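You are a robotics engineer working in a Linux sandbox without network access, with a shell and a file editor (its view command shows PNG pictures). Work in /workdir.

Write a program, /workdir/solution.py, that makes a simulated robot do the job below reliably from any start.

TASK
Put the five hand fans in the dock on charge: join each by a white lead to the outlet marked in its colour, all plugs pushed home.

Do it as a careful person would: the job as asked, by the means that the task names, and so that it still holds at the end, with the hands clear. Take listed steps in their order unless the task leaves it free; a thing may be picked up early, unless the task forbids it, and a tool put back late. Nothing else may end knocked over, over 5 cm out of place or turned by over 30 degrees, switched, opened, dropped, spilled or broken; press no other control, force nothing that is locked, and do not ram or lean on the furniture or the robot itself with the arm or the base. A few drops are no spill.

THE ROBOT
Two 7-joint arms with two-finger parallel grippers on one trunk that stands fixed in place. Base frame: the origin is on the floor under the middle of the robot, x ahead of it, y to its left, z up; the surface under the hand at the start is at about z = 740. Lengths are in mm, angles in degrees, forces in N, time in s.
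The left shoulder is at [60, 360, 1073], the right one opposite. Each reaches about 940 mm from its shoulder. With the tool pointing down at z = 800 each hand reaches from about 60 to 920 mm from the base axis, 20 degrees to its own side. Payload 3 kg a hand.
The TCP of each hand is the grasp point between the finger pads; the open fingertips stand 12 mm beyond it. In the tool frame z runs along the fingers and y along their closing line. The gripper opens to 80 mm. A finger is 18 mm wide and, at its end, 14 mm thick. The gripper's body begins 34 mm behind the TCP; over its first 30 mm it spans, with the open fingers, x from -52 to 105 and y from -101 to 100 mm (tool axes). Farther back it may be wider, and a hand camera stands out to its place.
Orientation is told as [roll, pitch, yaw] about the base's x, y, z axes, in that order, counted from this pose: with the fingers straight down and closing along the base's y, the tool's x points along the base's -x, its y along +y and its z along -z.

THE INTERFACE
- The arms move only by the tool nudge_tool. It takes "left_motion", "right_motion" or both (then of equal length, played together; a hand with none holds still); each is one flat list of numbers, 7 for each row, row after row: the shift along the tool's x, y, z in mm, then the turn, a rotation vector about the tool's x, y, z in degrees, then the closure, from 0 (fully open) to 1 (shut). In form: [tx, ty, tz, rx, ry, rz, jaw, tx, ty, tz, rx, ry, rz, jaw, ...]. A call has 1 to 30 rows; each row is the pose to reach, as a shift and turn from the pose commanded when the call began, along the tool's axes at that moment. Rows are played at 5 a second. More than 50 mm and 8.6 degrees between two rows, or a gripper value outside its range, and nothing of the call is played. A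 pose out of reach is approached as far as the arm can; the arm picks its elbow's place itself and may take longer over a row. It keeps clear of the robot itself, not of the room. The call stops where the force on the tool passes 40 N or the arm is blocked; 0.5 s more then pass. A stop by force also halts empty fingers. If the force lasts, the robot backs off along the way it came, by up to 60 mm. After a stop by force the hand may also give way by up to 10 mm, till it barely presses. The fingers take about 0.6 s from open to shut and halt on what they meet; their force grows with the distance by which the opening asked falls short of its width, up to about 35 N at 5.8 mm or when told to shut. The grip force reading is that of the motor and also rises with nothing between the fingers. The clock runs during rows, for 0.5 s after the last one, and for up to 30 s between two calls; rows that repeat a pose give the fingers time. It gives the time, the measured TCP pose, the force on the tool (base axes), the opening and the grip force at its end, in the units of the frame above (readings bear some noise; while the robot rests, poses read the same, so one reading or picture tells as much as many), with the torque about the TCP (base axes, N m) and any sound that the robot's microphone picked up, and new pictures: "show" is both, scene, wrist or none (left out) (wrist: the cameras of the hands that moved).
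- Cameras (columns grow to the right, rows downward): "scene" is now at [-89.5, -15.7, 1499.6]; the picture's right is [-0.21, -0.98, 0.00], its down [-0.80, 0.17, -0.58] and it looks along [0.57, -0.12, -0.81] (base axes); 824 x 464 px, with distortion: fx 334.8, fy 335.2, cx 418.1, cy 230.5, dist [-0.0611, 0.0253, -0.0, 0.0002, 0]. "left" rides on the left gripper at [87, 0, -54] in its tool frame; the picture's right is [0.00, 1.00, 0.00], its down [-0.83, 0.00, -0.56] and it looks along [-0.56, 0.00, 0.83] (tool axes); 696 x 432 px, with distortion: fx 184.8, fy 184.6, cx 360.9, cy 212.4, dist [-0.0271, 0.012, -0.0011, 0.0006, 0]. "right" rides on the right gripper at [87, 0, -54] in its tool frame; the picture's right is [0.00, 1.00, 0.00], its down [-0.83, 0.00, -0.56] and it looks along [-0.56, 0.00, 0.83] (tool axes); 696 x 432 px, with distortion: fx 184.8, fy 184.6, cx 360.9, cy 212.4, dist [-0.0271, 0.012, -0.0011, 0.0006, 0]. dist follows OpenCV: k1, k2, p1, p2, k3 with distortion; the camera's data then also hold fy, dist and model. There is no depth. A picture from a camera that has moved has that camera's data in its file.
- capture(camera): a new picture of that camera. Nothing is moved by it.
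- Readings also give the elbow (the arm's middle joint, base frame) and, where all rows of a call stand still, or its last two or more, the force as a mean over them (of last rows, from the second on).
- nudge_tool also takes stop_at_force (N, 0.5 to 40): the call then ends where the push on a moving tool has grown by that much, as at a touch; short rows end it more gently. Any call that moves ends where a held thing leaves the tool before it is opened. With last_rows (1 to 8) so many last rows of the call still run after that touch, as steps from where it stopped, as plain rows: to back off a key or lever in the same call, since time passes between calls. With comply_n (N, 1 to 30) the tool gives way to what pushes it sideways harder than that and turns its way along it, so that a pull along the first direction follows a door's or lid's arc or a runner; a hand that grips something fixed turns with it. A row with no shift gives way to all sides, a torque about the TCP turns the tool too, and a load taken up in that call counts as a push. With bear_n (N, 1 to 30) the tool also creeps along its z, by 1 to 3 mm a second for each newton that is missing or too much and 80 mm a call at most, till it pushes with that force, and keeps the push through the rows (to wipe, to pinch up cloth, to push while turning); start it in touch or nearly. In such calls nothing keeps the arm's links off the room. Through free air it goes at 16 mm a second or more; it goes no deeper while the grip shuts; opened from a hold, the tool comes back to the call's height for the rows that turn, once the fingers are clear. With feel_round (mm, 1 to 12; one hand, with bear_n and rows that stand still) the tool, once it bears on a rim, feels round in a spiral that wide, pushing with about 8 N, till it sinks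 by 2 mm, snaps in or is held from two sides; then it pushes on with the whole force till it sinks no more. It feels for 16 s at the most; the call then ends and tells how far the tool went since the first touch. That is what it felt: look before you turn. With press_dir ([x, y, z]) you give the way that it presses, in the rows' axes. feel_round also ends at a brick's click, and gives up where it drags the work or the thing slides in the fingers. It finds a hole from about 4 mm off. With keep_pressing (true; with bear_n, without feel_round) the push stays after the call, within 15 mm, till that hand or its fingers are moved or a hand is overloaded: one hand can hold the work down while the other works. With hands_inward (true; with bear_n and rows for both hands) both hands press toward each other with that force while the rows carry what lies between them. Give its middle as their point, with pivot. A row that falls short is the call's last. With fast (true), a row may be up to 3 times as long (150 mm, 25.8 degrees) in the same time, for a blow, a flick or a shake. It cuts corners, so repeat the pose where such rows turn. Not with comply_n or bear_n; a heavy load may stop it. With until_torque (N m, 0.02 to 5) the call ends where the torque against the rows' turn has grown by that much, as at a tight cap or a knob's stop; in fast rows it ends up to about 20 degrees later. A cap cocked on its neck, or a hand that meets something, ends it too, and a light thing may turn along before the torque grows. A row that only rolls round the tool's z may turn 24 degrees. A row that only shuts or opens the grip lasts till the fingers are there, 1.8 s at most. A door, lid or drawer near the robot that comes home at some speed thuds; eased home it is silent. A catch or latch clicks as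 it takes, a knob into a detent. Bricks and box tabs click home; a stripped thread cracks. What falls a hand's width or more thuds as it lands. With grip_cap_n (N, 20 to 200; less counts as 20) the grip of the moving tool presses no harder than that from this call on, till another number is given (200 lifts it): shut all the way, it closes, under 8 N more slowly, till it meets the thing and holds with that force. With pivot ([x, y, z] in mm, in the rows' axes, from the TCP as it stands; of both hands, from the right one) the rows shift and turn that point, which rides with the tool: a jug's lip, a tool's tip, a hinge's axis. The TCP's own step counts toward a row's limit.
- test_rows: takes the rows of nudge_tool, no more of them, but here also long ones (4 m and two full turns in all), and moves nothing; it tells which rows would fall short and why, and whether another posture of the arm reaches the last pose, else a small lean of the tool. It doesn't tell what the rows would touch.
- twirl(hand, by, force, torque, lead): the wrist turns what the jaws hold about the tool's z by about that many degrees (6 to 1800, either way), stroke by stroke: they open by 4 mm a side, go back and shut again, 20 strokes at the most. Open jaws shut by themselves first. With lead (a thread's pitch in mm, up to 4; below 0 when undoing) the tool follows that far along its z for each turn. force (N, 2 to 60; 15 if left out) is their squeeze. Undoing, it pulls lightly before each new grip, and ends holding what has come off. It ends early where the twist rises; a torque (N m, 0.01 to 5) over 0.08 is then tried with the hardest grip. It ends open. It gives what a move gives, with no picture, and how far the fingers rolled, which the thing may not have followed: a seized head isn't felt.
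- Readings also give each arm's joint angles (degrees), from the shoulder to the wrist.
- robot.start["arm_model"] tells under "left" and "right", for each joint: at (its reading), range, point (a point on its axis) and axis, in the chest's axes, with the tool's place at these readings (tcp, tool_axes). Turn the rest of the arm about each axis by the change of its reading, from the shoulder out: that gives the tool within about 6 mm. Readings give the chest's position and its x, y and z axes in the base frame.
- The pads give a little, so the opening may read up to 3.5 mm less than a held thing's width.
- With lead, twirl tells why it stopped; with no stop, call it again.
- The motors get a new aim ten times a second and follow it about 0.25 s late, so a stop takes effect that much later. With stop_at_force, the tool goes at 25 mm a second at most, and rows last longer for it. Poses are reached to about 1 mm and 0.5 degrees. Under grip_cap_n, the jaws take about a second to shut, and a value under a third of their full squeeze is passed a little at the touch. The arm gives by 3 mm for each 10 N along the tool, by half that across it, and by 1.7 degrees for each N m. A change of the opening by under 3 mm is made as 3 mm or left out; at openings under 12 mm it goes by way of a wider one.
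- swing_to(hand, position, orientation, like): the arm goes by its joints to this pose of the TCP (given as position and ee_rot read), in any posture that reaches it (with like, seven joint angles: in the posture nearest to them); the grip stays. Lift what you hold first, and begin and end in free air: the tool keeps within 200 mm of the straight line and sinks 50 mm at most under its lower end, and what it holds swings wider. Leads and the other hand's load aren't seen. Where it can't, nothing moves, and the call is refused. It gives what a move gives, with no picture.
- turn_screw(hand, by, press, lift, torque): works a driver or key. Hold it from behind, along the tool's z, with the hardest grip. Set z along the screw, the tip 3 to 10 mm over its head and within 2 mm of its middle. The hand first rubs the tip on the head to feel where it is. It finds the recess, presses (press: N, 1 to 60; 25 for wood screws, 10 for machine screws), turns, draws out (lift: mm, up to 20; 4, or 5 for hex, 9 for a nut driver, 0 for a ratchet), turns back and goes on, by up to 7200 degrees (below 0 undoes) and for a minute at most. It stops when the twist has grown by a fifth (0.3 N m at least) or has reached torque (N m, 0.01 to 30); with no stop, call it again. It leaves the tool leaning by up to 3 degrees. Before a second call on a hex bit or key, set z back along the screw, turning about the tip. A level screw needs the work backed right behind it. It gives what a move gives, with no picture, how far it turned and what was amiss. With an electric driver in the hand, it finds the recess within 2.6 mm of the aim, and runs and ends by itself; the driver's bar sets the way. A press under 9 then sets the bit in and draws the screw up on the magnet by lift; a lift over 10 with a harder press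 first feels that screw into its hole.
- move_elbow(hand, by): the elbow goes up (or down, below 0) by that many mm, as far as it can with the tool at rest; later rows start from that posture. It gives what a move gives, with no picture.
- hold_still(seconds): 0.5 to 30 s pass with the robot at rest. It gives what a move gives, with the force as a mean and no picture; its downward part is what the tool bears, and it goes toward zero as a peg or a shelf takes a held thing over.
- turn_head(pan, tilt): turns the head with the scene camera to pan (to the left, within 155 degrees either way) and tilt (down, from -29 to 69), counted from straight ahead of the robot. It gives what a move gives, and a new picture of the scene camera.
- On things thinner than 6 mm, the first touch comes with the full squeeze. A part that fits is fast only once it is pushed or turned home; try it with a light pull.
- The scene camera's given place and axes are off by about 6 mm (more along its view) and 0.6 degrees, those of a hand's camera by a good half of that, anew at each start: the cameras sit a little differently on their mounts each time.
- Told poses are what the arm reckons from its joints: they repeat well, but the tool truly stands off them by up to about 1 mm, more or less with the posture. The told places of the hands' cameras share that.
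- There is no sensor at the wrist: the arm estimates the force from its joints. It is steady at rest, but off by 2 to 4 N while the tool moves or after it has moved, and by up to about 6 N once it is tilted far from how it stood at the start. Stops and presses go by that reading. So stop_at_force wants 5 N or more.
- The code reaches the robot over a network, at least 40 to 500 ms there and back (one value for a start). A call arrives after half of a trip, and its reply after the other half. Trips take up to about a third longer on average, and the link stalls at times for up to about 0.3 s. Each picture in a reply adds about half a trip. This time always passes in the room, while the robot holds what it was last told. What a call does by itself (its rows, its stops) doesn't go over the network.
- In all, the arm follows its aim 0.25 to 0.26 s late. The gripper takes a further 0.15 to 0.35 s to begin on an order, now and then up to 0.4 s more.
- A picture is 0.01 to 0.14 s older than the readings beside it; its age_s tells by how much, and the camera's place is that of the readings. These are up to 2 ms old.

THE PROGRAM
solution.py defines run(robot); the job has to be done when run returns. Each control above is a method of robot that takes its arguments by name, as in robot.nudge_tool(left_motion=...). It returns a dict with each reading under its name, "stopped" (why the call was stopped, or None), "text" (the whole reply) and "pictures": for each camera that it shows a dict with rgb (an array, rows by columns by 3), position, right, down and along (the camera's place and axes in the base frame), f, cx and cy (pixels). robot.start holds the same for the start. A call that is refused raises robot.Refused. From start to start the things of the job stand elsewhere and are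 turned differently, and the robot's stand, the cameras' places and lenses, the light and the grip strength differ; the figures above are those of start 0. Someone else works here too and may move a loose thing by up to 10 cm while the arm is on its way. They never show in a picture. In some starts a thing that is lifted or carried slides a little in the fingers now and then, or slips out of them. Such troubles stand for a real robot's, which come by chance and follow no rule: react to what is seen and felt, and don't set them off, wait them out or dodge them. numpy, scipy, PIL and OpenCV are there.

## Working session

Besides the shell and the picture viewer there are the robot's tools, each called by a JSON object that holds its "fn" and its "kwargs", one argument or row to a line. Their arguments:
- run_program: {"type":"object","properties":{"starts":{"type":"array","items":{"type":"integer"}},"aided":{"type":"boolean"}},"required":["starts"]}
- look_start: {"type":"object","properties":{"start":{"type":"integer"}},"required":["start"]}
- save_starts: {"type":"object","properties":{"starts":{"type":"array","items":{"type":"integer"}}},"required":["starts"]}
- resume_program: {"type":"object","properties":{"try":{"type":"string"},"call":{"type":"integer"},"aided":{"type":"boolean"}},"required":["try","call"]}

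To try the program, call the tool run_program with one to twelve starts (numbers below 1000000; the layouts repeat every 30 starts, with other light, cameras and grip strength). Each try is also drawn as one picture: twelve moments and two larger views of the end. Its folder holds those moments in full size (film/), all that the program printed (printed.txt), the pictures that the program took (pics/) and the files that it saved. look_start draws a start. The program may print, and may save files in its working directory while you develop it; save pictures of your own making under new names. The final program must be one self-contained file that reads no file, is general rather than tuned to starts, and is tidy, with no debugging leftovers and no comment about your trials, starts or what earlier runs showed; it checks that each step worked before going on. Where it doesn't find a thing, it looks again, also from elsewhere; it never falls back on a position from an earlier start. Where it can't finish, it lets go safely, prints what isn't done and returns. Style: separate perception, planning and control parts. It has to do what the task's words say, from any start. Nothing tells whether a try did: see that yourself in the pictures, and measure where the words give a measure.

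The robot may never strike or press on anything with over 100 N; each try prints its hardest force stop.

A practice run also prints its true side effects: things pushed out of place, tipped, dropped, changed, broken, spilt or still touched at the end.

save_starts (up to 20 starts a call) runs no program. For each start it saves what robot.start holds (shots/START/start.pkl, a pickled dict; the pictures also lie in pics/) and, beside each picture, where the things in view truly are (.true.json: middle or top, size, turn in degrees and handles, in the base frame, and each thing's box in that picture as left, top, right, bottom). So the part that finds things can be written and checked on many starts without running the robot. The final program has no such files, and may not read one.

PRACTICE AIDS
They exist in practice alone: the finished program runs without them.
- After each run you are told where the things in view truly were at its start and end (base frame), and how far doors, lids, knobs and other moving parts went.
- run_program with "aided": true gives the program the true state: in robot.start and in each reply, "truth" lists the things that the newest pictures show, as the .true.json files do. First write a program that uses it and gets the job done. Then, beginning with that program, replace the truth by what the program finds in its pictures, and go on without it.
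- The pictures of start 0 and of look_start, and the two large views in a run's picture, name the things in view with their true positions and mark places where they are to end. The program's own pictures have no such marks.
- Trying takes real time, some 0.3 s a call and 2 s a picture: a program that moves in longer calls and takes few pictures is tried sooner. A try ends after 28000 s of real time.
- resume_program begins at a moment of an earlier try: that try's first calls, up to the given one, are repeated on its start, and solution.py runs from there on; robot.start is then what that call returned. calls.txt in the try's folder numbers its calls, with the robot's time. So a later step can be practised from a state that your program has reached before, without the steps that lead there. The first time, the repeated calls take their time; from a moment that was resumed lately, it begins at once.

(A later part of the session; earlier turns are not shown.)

```bash
cd /workdir; ls; wc -l src/*.py; cat src/a_base.py src/f_plan.py
```

```text
a1.py
a2.py
build.py
cal16.pkl
d1.py
d10.py
d11.py
d12.py
d13.py
d14.py
d15.py
d16.py
d2.py
d20.py
d21.py
d3.py
d4.py
d5.py
d6.py
d7.py
d8.py
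d9.py
dbg.py
dev.py
ed.py
exp1.py
lg.py
lib0.py
lib1.py
mont.py
pics
res.py
runs
shots
sol_dev.py
solution.py
src
src_023
src_031
src_031b
start0
t_cal.py
t_cord.py
t_dock.py
t_fin.py
t_geo.py
t_id.py
t_plug.py
t_stand.py
t_sur.py
t_teth.py
tile.py
v
vv.py
x1.py
x2.py
   148 src/a_base.py
    82 src/b_view.py
   166 src/c_dock.py
   208 src/d_plug.py
   246 src/e_table.py
    73 src/e_trail.py
   354 src/f_plan.py
   136 src/g_ctl.py
   585 src/h_job.py
  1998 total
"""Put five hand fans on charge: join each to the outlet of its colour with a white lead.

Parts: shapes of things, perception, planning, control, and the job itself.
Lengths are in mm, angles in degrees, forces in N; points are in the base frame.
"""
import contextlib
import copy
import itertools
from dataclasses import dataclass, replace
from functools import cached_property, lru_cache

import cv2
import numpy as np
from scipy import ndimage, sparse
from scipy.linalg import block_diag
from scipy.optimize import least_squares, linear_sum_assignment
from scipy.sparse.csgraph import dijkstra
from scipy.spatial.transform import Rotation


# ============================================================================
# Geometry and the shapes of things
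# ============================================================================

UP = np.array([0.0, 0.0, 1.0])
SIDE = {"left": 1, "right": -1}
TOOL_DOWN = np.diag([-1.0, 1.0, -1.0])
CAMERA_IN_TOOL = np.array([87.0, 0.0, -54.0])
CAMERA_DOWN_TILT = -34.0     # tool tilt at which the wrist camera looks straight down
FULL_OPENING = 80.0

# The dock's frame: origin on top of the hub at its middle outlet, x toward the fans, y along the rows.
ROW = np.arange(2, -3, -1)
OUTLET_PITCH, FAN_PITCH = 45.0, 110.0
HUB_HEIGHT, PLATE_HEIGHT = 34.0, 8.0
LABEL_X, LABEL_SIZE = -21.0, (13.0, 33.0)
RIM_SIZE = (6.2, 13.6)
SOCKET_X, SOCKET_Z, SOCKET_SIZE = 117.0, 6.5, (3.3, 9.0)
# Boxes round the hub, the plate, and each fan's loop, handle, cradle and head.
DOCK_BOXES = [((-29, -120, -HUB_HEIGHT), (28, 120, 1)), ((26, -296, -HUB_HEIGHT), (240, 296, PLATE_HEIGHT - HUB_HEIGHT))]
DOCK_BOXES += [((x0, k * FAN_PITCH - half, -HUB_HEIGHT), (x1, k * FAN_PITCH + half, top)) for k in ROW
               for x0, x1, half, top in ((29, 52, 17, 4), (50, 130, 18, 9), (54, 81, 27, -7), (127, 226, 52, 17))]
CORD_LENGTH, CORD_RADIUS = 350.0, 2.0


def rounded_bar(start, end, width, thickness, radius):
    angles = np.radians(np.arange(15, 360, 30))
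    y = np.sign(np.cos(angles)) * (width / 2 - radius) + 1.03 * radius * np.cos(angles)
    z = np.sign(np.sin(angles)) * (thickness / 2 - radius) + 1.03 * radius * np.sin(angles)
    return np.array([(x, a, b) for x in (start, end) for a, b in zip(y, z)])


@dataclass(frozen=True)
class PlugShape:
    """Length, width and thickness of the metal tip and of the body; length and width of the cord's sleeve."""
    name: str
    tip: tuple
    body: tuple
    sleeve: tuple

    @property
    def length(self):
        return self.tip[0] + self.body[0] + self.sleeve[0]

    @cached_property
    def parts(self):
        """Corners of tip, body and sleeve in the plug's frame: x toward the tip, y across its width."""
        front = self.length / 2
        neck, back = front - self.tip[0], self.sleeve[0] - front
        return [rounded_bar(neck, front, *self.tip[1:], 0.6), rounded_bar(back, neck, *self.body[1:], 1.8),
                rounded_bar(-front, back, self.sleeve[1], self.sleeve[1], self.sleeve[1] / 2)]


LARGE = PlugShape("large", (9.0, 12.0, 4.5), (28.0, 17.0, 9.0), (9.0, 7.0))
SMALL = PlugShape("small", (7.0, 8.3, 2.5), (24.0, 13.0, 7.5), (9.0, 6.0))


def vec(*values):
    return np.array(values, float)


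def unit(v):
    return np.asarray(v, float) / np.linalg.norm(v)


def turn(*rotvec):
    return Rotation.from_rotvec(rotvec, degrees=True).as_matrix()


def rotvec_of(matrix):
    return Rotation.from_matrix(matrix).as_rotvec(degrees=True)


def wrap(angle):
    return (angle + 180.0) % 360.0 - 180.0


def heading(v):
    return np.degrees(np.arctan2(v[1], v[0]))


def direction(angle):
    return vec(np.cos(np.radians(angle)), np.sin(np.radians(angle)), 0.0)


def box_corners(low, high):
    return np.array(list(itertools.product(*zip(low, high))), float)


def tool_axes(yaw=0.0, tilt=0.0, roll=0.0):
    """Fingers down, then swung forward by tilt (the camera's side goes low), sideways by roll, and turned by yaw."""
    return Rotation.from_euler("yxz", (-tilt, roll, yaw), degrees=True).as_matrix() @ TOOL_DOWN


@dataclass
class Pose:
    p: np.ndarray
    R: np.ndarray

    def apply(self, points):
        return self.p + np.asarray(points, float) @ self.R.T

    def local(self, points):
        return (np.asarray(points, float) - self.p) @ self.R

    def __matmul__(self, other):
        return Pose(self.apply(other.p), self.R @ other.R)

    def inverse(self):
        return Pose(-self.p @ self.R, self.R.T)

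    def shifted(self, shift):
        return Pose(self.p + shift, self.R)

    def nudged(self, change):
        """Shifted by change[:3] along, and turned by change[3:] about, its own axes."""
        return Pose(self.apply(change[:3]), self.R @ turn(*change[3:]))


def finger_hulls(opening):
    """Convex pieces of both fingers, in tool axes."""
    sections = [(12, 9, 0, 14), (-4, 9, 0, 15), (-16, 11, 4, 27), (-34, 13, 6, 34)]
    hulls = []
    for side in (1, -1):
        rings = [[(sx * x, side * (opening / 2 + y), z) for sx in (1, -1) for y in (inner, outer)]
                 for z, x, inner, outer in sections]
        hulls += [np.array(a + b, float) for a, b in zip(rings, rings[1:])]
    return hulls


# ============================================================================
# Planning
# ============================================================================

# A plug is taken with the hand leaning back over its cord, and put in with the hand leaning forward.
GRASP_TILT = -48.0
GRASP_BACK = {LARGE: 6.0, SMALL: 7.0}      # how far behind the plug's middle the TCP goes
CLEAN = 7.0                                # a grasp that costs less has a good hold and takes no cord with it
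TRAVEL_HEIGHT = 175.0                      # of the TCP over the table
TETHER_REACH = 278.0                       # how far from one plugged end the other may be laid down
LANDING_X = -125.0                         # where, in the dock's frame, a hanging plug is let down
HANGING = 40.0                             # how far behind the TCP the cord hangs from a plug in the leaning grasp
SAFE_X = -95.0                             # a large plug that lies nearer to the dock would be dragged against it


@dataclass
class Station:
    """A pose of the TCP. The yaw isn't wrapped, so it tells which way round the wrist goes."""
    p: np.ndarray
    yaw: float = 0.0
    tilt: float = 0.0
    roll: float = 0.0

    @property
    def angles(self):
        return vec(self.yaw, self.tilt, self.roll)

    @property
    def pose(self):
        return Pose(self.p, tool_axes(*self.angles))

    def shifted(self, shift):
        return replace(self, p=self.p + shift)

    def at_height(self, z):
        return replace(self, p=vec(self.p[0], self.p[1], z))

    def toward(self, other, share):
        return Station(self.p + share * (other.p - self.p), *(self.angles + share * (other.angles - self.angles)))

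    def following(self, before, after):
        """This station, moved over the table as a plug is from one pose to another."""
        swing = wrap(heading(after.R[:, 0]) - heading(before.R[:, 0]))
        return Station(after.p + turn(0, 0, swing) @ (self.p - before.p), self.yaw + swing, self.tilt).at_height(self.p[2])


def camera_station(place, yaw=0.0, tilt=CAMERA_DOWN_TILT):
    return Station(place - tool_axes(yaw, tilt) @ CAMERA_IN_TOOL, yaw, tilt)


def wrist_yaw(hand, yaw):
    """The equal yaw that lies in this wrist's range."""
    return SIDE[hand] * ((SIDE[hand] * yaw + 215) % 360 - 215)


def fingertip_depth(tilt):
    """How far the fingers' lowest edge lies below the TCP."""
    return 12 * np.cos(np.radians(tilt)) + 9 * abs(np.sin(np.radians(tilt)))


@lru_cache
def hand_points(opening, shut_to=None):
    """Points on the underside of the hand, with the fingers' way from this opening to a narrower one."""
    inside = (opening if shut_to is None else shut_to + 3) / 2
    fingers = [(x, side * y, z) for side in (1, -1) for z, half, inner, outer in
               ((12, 9, 0, 14), (8, 9, 0, 14.5), (2, 9, 0, 15), (-4, 9, 0, 15), (-10, 10, 2, 21), (-16, 11, 4, 27),
                (-25, 12, 5, 31))
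               for x in np.linspace(-half, half, 5) for y in np.linspace(inside + inner, opening / 2 + outer, 6)]
    body = [(x, y, z) for y in np.linspace(-106, 106, 28)
            for x, z in ((0, -32), (-23, -32), (23, -32), (-32, -42), (32, -42), (-34, -62), (34, -62))]
    block = [(x, y, z) for y in np.linspace(-27, 27, 9) for x, z in ((-42, -43), (-52, -43), (-52, -52), (-53, -65),
                                                                     (-54, -80), (-47, -110), (-47, -135))]
    camera = [(x, y, z) for y in (-18, 0, 18) for x, z in ((55, -52), (74, -50), (91, -44), (110, -66))]
    return np.array(fingers + body + block + camera, float)


def obstacles(dock, holes):
    """Boxes, in the dock's frame, round the dock and the plugs that stand in these holes."""
    return DOCK_BOXES + [(p - (9, 12, 0), p + (9, 12, 48)) for p in map(dock.frame.local, holes)]


class Relief:
    """Heights over the table of all that is in the hand's way when it goes for one plug, or for a cord."""

    def __init__(self, survey, leads, plug=None, with_own_cord=True):
        self.survey, self.table = survey, survey.dock.table
        self.heights = np.where(survey.white > 0.6, 2 * CORD_RADIUS, -np.inf).astype(np.float32)
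        if plug:
            self._stroke([plug.tail - 6 * plug.axis, plug.pose.p + 17 * plug.axis], plug.shape.body[1] + 9, -np.inf)
        for lead in sorted(leads, key=lambda lead: plug not in lead.plugs):
            if lead.cord is not None and plug not in lead.plugs:
                self._stroke(lead.cord, 2, 2 * CORD_RADIUS)
            elif lead.cord is not None and not with_own_cord:
                near, far = np.array_split(lead.cord if plug is lead.small else lead.cord[::-1], 2)
                self._stroke(near, 11, -np.inf)
                self._stroke(far, 4, 2 * CORD_RADIUS)
        for other in survey.plugs:
            if other is not plug:
                self._stroke(other.spine(7)[1:-1], other.shape.body[1] - 3, 2 * other.pose.p[2] - other.lowest
                             - self.table + 1)
        x, y = np.meshgrid(survey.XS, survey.YS, indexing="ij")
        for low, high in survey.boxes:
            inside = (x > low[0] - 2) & (x < high[0] + 2) & (y > low[1] - 2) & (y < high[1] + 2)
            self.heights[inside] = np.maximum(self.heights[inside], high[2] + HUB_HEIGHT + 1.5)

    def _stroke(self, points, width, height):
        mask = np.zeros(self.heights.shape, np.uint8)
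        line = np.column_stack(self.survey.cell(np.array(points))[::-1]).astype(np.int32)
        cv2.polylines(mask, [line], False, 1, int(round(width / Survey.CELL)))
        self.heights[mask > 0] = height

    def blockage(self, points):
        """Per set of points: (how many touch cords alone, how deep the deepest lies in something taller)."""
        heights = self.heights[self.survey.cell(points)]
        depth = heights - (points[..., 2] - self.table)
        tall = heights > 2 * CORD_RADIUS
        return ((depth > 0) & ~tall).sum(-1), np.where(tall, np.maximum(depth, 0), 0).max(-1)


@dataclass
class Grasp:
    station: Station
    opening: float
    cost: float = 0.0
    slack: float = 0.0      # for a grasp on a cord, how much of it lies between the fingers and the plug


def leaning_station(hand, plug, table, askew=0.0):
    """Where the hand takes a plug so that it can put it in. The fingers straighten a plug that lies askew."""
    yaw = heading(plug.axis) + 180 + askew
    place = plug.pose.p + GRASP_BACK[plug.shape] * direction(yaw)
    return Station(vec(place[0], place[1], table + fingertip_depth(GRASP_TILT)), wrist_yaw(hand, yaw), GRASP_TILT)


def leaning_grasp(hand, plug, relief):
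    """The leaning grasp, if the plug lies flat on bare table and the hand has room; else None."""
    width = plug.shape.body[1]
    bed = lying(plug.shape, plug.pose.p, heading(plug.axis), relief.table - 3).apply(
        [(x, side * (width / 2 + y), 0) for x in range(-16, 23, 3) for y in (2, 4, 6) for side in (1, -1)])
    if plug.roll > 15 or abs(plug.pitch) > 6 or plug.lowest > relief.table + 2.5 or relief.blockage(bed)[0] > 2:
        return None
    for askew, gap in ((0, 5), (0, 3), (8, 5), (-8, 5)):
        station = leaning_station(hand, plug, relief.table, askew)
        cords, depth = relief.blockage(station.pose.apply(hand_points(width + 2 * gap, width)))
        if cords < 3 and depth == 0 and -130 < SIDE[hand] * station.yaw < 125:
            return Grasp(station, width + 2 * gap)
    return None


def faces_tip(station, plug):
    """Whether the camera is on the side of the plug's tip, as in the leaning grasp."""
    return direction(station.yaw) @ plug.axis < 0


def upright_grasps(hand, plug, relief, leans=(0, -15, 15)):
    """Grasps from above that have room, best first. Those that touch no cord cost less than CLEAN."""
    grasps, width = [], plug.shape.body[2 if plug.on_edge else 1]
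    for along, rise, flip, lean, gap in itertools.product((0, -5, 5, -10, 10), (1.2, 4.3), (180, 0), leans, (5, 3)):
        place = plug.pose.p + along * plug.axis
        height = max(relief.table, place[2] - plug.shape.body[2] / 2 - 2) + rise + fingertip_depth(lean)
        station = Station(vec(place[0], place[1], height), wrist_yaw(hand, heading(plug.axis) + flip), lean)
        cords, depth = relief.blockage(station.pose.apply(hand_points(width + 2 * gap, width)))
        if depth == 0:
            cost = min(cords, 12) + 0.1 * cords + 0.15 * abs(along) + 2.5 * (rise - 1.2) + 0.08 * abs(lean)
            grasps.append(Grasp(station, width + 2 * gap, cost + 0.5 * (5 - gap)))
    return sorted(grasps, key=lambda grasp: grasp.cost + CLEAN / 2 * (not faces_tip(grasp.station, plug)))


def cord_grasps(hand, cord, evidence, relief):
    """Grasps from above on a cord, given from its plug on, that have room and take nothing else; best first."""
    grasps, dock = [], relief.survey.dock
    local = dock.frame.local(cord)
    for k in range(1, len(cord) - 2):
        way, height = unit(cord[k + 2] - cord[k - 1]), cord[k, 2] - relief.table
        if evidence[max(k - 2, 0):k + 3].mean() < 0.55 or abs(way[2]) > 0.9 or local[k, 0] < dock.edge + 14:
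            continue
        for swing, overlap, opening in itertools.product((0, -25, 25, 180, 155, 205), (9, 4.5, 0.5), (22, 13)):
            tips = max(height - overlap, 0.0) if height > 7 else 0.0
            station = Station(vec(*cord[k, :2], relief.table + tips + fingertip_depth(0)),
                              wrist_yaw(hand, heading(way) + swing))
            cords, depth = relief.blockage(station.pose.apply(hand_points(opening, 8.0)))
            if depth == 0 and cords < 3:
                cost = (0.1 * k * CORD_STEP + 0.1 * abs(wrap(2 * swing)) + 0.02 * abs(station.yaw) + 2 * cords
                        + 0.7 * (9 - overlap) + 3 * (opening < 20) * (1 + (height > 7)) + 4 * (local[k, 0] > 10))
                grasps.append(Grasp(station, opening, cost, (k + 1) * CORD_STEP))
    return sorted(grasps, key=lambda grasp: grasp.cost)


def hauling_way(hand, grasp, plug, way, place, relief, tether):
    """Stations by which a plug is lifted on its cord, which runs this way in the fingers, and laid down at a place.

    None if the cord's other end would be pulled."""
    start, axis, hang = grasp.station, place.R[:, 0], grasp.slack + plug.shape.length
    yaw = start.yaw + np.clip(wrap(heading(-axis) - heading(way)), -70, 70)
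    yaw = yaw if wrist_yaw(hand, yaw) == yaw else start.yaw
    tip = vec(*(place.p + axis * plug.shape.length / 2)[:2], relief.table + fingertip_depth(0))
    below = np.vstack([np.linspace(a, b, 30) for a, b in ((plug.pose.p, start.p), (start.p, tip))])
    height = min(hang, 130.0) + max(relief.blockage(np.column_stack([below[:, :2], np.full(60, relief.table)]))[1], 0)
    laying = [Station(tip - back * axis + up * UP, yaw) for back, up in
              ((18, height), (18, 0.8 * min(hang, 130.0)), (0.65 * hang, 0.45 * min(hang, 130.0)), (0.95 * hang, 5.0))]
    for k, station in enumerate(laying):
        depth = relief.blockage(station.pose.apply(hand_points(grasp.opening + 8)))[1]
        laying[k] = station.shifted((depth + 8) * (depth > 0) * UP)
    stations = [start.at_height(max(laying[0].p[2], start.p[2] + 20))] + laying
    if tether is None or all(np.linalg.norm(s.p - tether - 35 * UP) < CORD_LENGTH - 45 - grasp.slack for s in stations):
        return stations
    return None


def leaning_over(start, goal, table):
    """Stations by which the fingers, on both sides of a plug, go from an upright grasp to the leaning one."""
    stations = [start.toward(replace(goal, yaw=start.yaw), share) for share in np.linspace(0, 1, 8)[1:]]
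    return [station.at_height(table + fingertip_depth(station.tilt) + 2.0) for station in stations]


def scrapes(hand, plug, relief):
    """Strokes of a fingertip's edge that draw a flat plug out to where it can be grasped, best first.

    Each is (station, shift)."""
    width, top, options = plug.shape.body[1], 2 * plug.pose.p[2] - plug.lowest, []
    track = [(x, y, 0) for x in np.linspace(-0.4, 0.45, 10) * plug.shape.length for y in np.linspace(0, 1, 10)]
    for yaw, length in itertools.product(heading(plug.axis) + vec(90, -90), (14, 22, 30)):
        shift = -length * direction(yaw)
        swept = vec(*plug.pose.p[:2], relief.table + 1) + np.array(track) @ [
            direction(heading(plug.axis)), shift * (1 + (width / 2 + 3) / length), UP]
        cords, depth = relief.blockage(swept)
        grasps = [upright_grasps(hand, Plug(plug.shape, plug.pose.shifted(shift * (1 + error / length))), relief, (0,))
                  for error in (-3, 1)]
        cost = 0.1 * length + np.mean([min([grasp.cost for grasp in some], default=np.inf) for some in grasps])
        if depth > 0 or cost > CLEAN + 3:
            continue
        for tilt, beyond, along in itertools.product((30, 24, 18), (2.0, 0.5, -1.0), (0, 7, -7)):
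            edge = plug.pose.p + (width / 2 + beyond) * direction(yaw) + along * plug.axis
            edge[2] = top - 3.2
            start = Station(edge - tool_axes(yaw, tilt) @ (9, 0, 12), wrist_yaw(hand, yaw), tilt)
            hull = start.pose.apply(hand_points(3.0)) + np.linspace(0, 1, 4)[:, None, None] * shift
            if relief.blockage(hull.reshape(-1, 3))[1] == 0:
                options.append((cost + 0.3 * cords - 1.5 * beyond + 0.15 * abs(along) - 0.05 * tilt
                                + 0.01 * abs(start.yaw), start, shift))
    return [option[1:] for option in sorted(options, key=lambda option: option[0])]


def bearing(dock, socket, points):
    """The direction from a socket to these points: 0 toward the table's front, more than 0 to the left."""
    local = dock.frame.local(points) - dock.frame.local(socket)
    return np.degrees(np.arctan2(local[..., 1], -local[..., 0]))


def resting_places(hand, plug, lead, relief, span, hole, avoid, reach=TETHER_REACH):
    """(cost, pose), best first, in which a plug could be laid on bare table with room for the hand to lean over.

    span is the range of x in the dock's frame; hole, if any, is the next that its lead goes into; avoid lists
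    (point, radius) of places to keep away from. A cord that is pushed back, kinked or turned far would spring or
    twist."""
    dock, shape, tether = relief.survey.dock, plug.shape, lead.socket
    anchor = tether if lead.cord is None else lead.cord[len(lead.cord) // 2]
    anchor = plug.tail - 150 * plug.axis if anchor is None else anchor
    spots = plane_grid(dock.frame, np.arange(*span, 10.0), np.arange(-450, 451, 15.0), -HUB_HEIGHT)
    spots = spots.reshape(-1, 3)
    spots = spots[relief.survey.known[relief.survey.cell(spots)] & (SIDE[hand] * spots[:, 1] > -270)]
    if tether is not None:
        spots = spots[np.linalg.norm(spots - tether, axis=1) < reach]
    distance = np.linalg.norm(spots - plug.pose.p, axis=1)
    penalty = (0.1 * distance + 0.3 * np.maximum(distance - 150, 0)
               + sum(20.0 * (np.linalg.norm(spots - point, axis=1) < radius) for point, radius in avoid))
    if hole is not None:
        penalty += 0.4 * np.maximum(abs(spots - hole)[:, 1] - 250, 0)
        penalty += 0.5 * np.maximum(abs(bearing(dock, hole, spots)) - 20, 0) * (shape is LARGE and tether is None)
    if tether is None:
        penalty += 0.25 * np.maximum(np.linalg.norm(plug.pose.p - anchor) - np.linalg.norm(spots - anchor, axis=1), 0)
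        penalty += (shape is LARGE) * np.maximum(dock.frame.local(spots)[:, 0] - SAFE_X + 25, 0)
        penalty += 30 * plug.on_edge * (distance < 60)
    elif plug.on_edge:      # an arch of cord that leans to one side twists it; drawn taut to the other side, it doesn't
        wanted = -np.copysign(25, bearing(dock, tether, plug.pose.p))
        penalty += 3 * abs(bearing(dock, tether, spots) - wanted) + reach - np.linalg.norm(spots - tether, axis=1)
    else:
        penalty += 0.6 * np.maximum(abs(bearing(dock, tether, spots)) - 20, 0)
    bed = plane_grid(Pose(vec(0, 0, 0.5), np.eye(3)), np.arange(-30, 30, 3.5), np.arange(-30, 31, 3.5)).reshape(-1, 3)
    hull, options = hand_points(shape.body[1] + 12) * (1, 1.02, 1), []
    for yaw in SIDE[hand] * np.arange(-105, 106, 15):
        model = Plug(shape, lying(shape, (0, 0), yaw + 180, 0))
        leaning = leaning_station(hand, model, 0).shifted(-3 * model.axis)
        points = np.vstack([bed @ model.pose.R.T, leaning.pose.apply(hull),
                            Station(vec(0, 0, 13), yaw).pose.apply(hull)])
        cords, depth = relief.blockage(spots[:, None] + points[points[:, 2] < 90])
        trailing = anchor - (spots - 25 * model.axis)
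        kink = abs(wrap(np.degrees(np.arctan2(trailing[:, 1], trailing[:, 0])) - yaw))
        swing = abs(wrap(yaw + 180 - heading(plug.axis)))
        shoulder = np.linalg.norm((spots - 130 * model.axis - (60, 360 * SIDE[hand], 0))[:, :2], axis=1)
        cost = (penalty + 4 * np.minimum(cords, 10) + 0.5 * cords + 100 * (depth > 0) + 5 * depth
                + 0.08 * swing + 0.5 * max(swing - 50, 0) * (not plug.on_edge)
                + 0.3 * np.maximum(kink - 25, 0) + 0.03 * abs(yaw) + 0.2 * max(SIDE[hand] * yaw - 75, 0)
                + 0.5 * np.maximum(shoulder - 630, 0) + 0.5 * np.maximum(300 - shoulder, 0))
        options += [(cost[i], lying(shape, spots[i], yaw + 180, relief.table)) for i in np.argsort(cost)[:2]]
    return sorted(options, key=lambda option: option[0])


def insertion_station(hole, held, dock, height, tilt=None):
    """The station at which the held plug (given in tool axes) stands upright with its tip this high over a hole."""
    if tilt is None:
        tilt = 90 - np.degrees(np.arctan2(held.axis[2], held.axis[0]))
    tip = held.pose.p + held.axis * held.shape.length / 2
    return Station(hole + height * UP - tool_axes(dock.yaw, tilt) @ tip, dock.yaw, tilt)


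def landing_place(relief, socket):
    """A bare place in front of a socket on which the other plug of its lead can be let down."""
    dock = relief.survey.dock
    row = dock.frame.local(socket)[1]
    wanted = row + 0.3 * np.clip(row, -FAN_PITCH, FAN_PITCH) * (abs(row) < 1.5 * FAN_PITCH)
    ys = wanted + np.arange(-60, 61, 10)
    spots = plane_grid(dock.frame, [LANDING_X], ys, -HUB_HEIGHT)[0]
    bed = plane_grid(Pose(0.5 * UP, dock.frame.R), np.arange(-20, 70, 3), np.arange(-35, 36, 3)).reshape(-1, 3)
    cords, depth = relief.blockage(spots[:, None] + bed)
    return spots[np.argmin(0.3 * abs(ys - wanted) + np.minimum(cords, 40) + 3 * depth)]


def dangling_way(start, over, foot, landing):
    """Stations from a leaning grasp to over a hole, by which the lead is lifted over foot till it hangs free, which
    parts it from other leads and undoes its coils, and is let down with its other plug on the landing place."""
    def above(place, height):
        return replace(start, p=vec(*place[:2], landing[2] + height) - HANGING * direction(start.yaw))
    top = CORD_LENGTH + LARGE.length + 50
    lifted, down = above(foot, 250), above(landing, top - 70)
    return [start.toward(lifted, 0.35).at_height(landing[2] + 125), lifted, above(foot, top), above(landing, top), down,
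            down.toward(over, 0.45).at_height(landing[2] + 315), down.toward(over, 0.85).at_height(landing[2] + 240)]


def arching_way(start, over, tether):
    """Stations from a leaning grasp to over a hole, by which a cord that is plugged into a fan at its other end is
    lifted clear of the fan's loop."""
    high = tether + 185 * unit((start.p - tether) * (1, 1, 0)) + 225 * UP
    return [start.shifted(100 * UP + 26 * unit(over.p - start.p)), replace(start.toward(over, 0.45), p=high),
            over.at_height(tether[2] + 175)]


def next_fan(fans, dock):
    """Middle fans first, and none whose large plug would stand where the camera must go for a later one."""
    def blocks(fan):
        outlet = ROW[dock.outlet_of_fan[fan]] * OUTLET_PITCH
        return any(abs(outlet - ROW[other] * FAN_PITCH) < 30 for other in fans if other != fan)
    return min(fans, key=lambda fan: (blocks(fan), abs(ROW[fan]), fan))


def lead_for(fan, fans, leads, dock):
    """Of the leads that fall to this fan's side when all are shared out along the row, the one farthest in front."""
    places = dock.frame.local([lead.middle for lead in leads])
    doubts = [(lead.doubt + 150 * (len(lead.plugs) < 2)) ** 2 for lead in leads]
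    cost = (places[:, 1] - FAN_PITCH * ROW[fans, None]) ** 2 + doubts
    cost[fans.index(fan)] -= 1e7
    shares = [j for i, j in zip(*linear_sum_assignment(cost)) if np.sign(ROW[fans[i]]) == np.sign(ROW[fan])]
    return leads[min(shares, key=lambda j: dock.frame.local([plug.pose.p for plug in leads[j].plugs])[:, 0].mean())]
```

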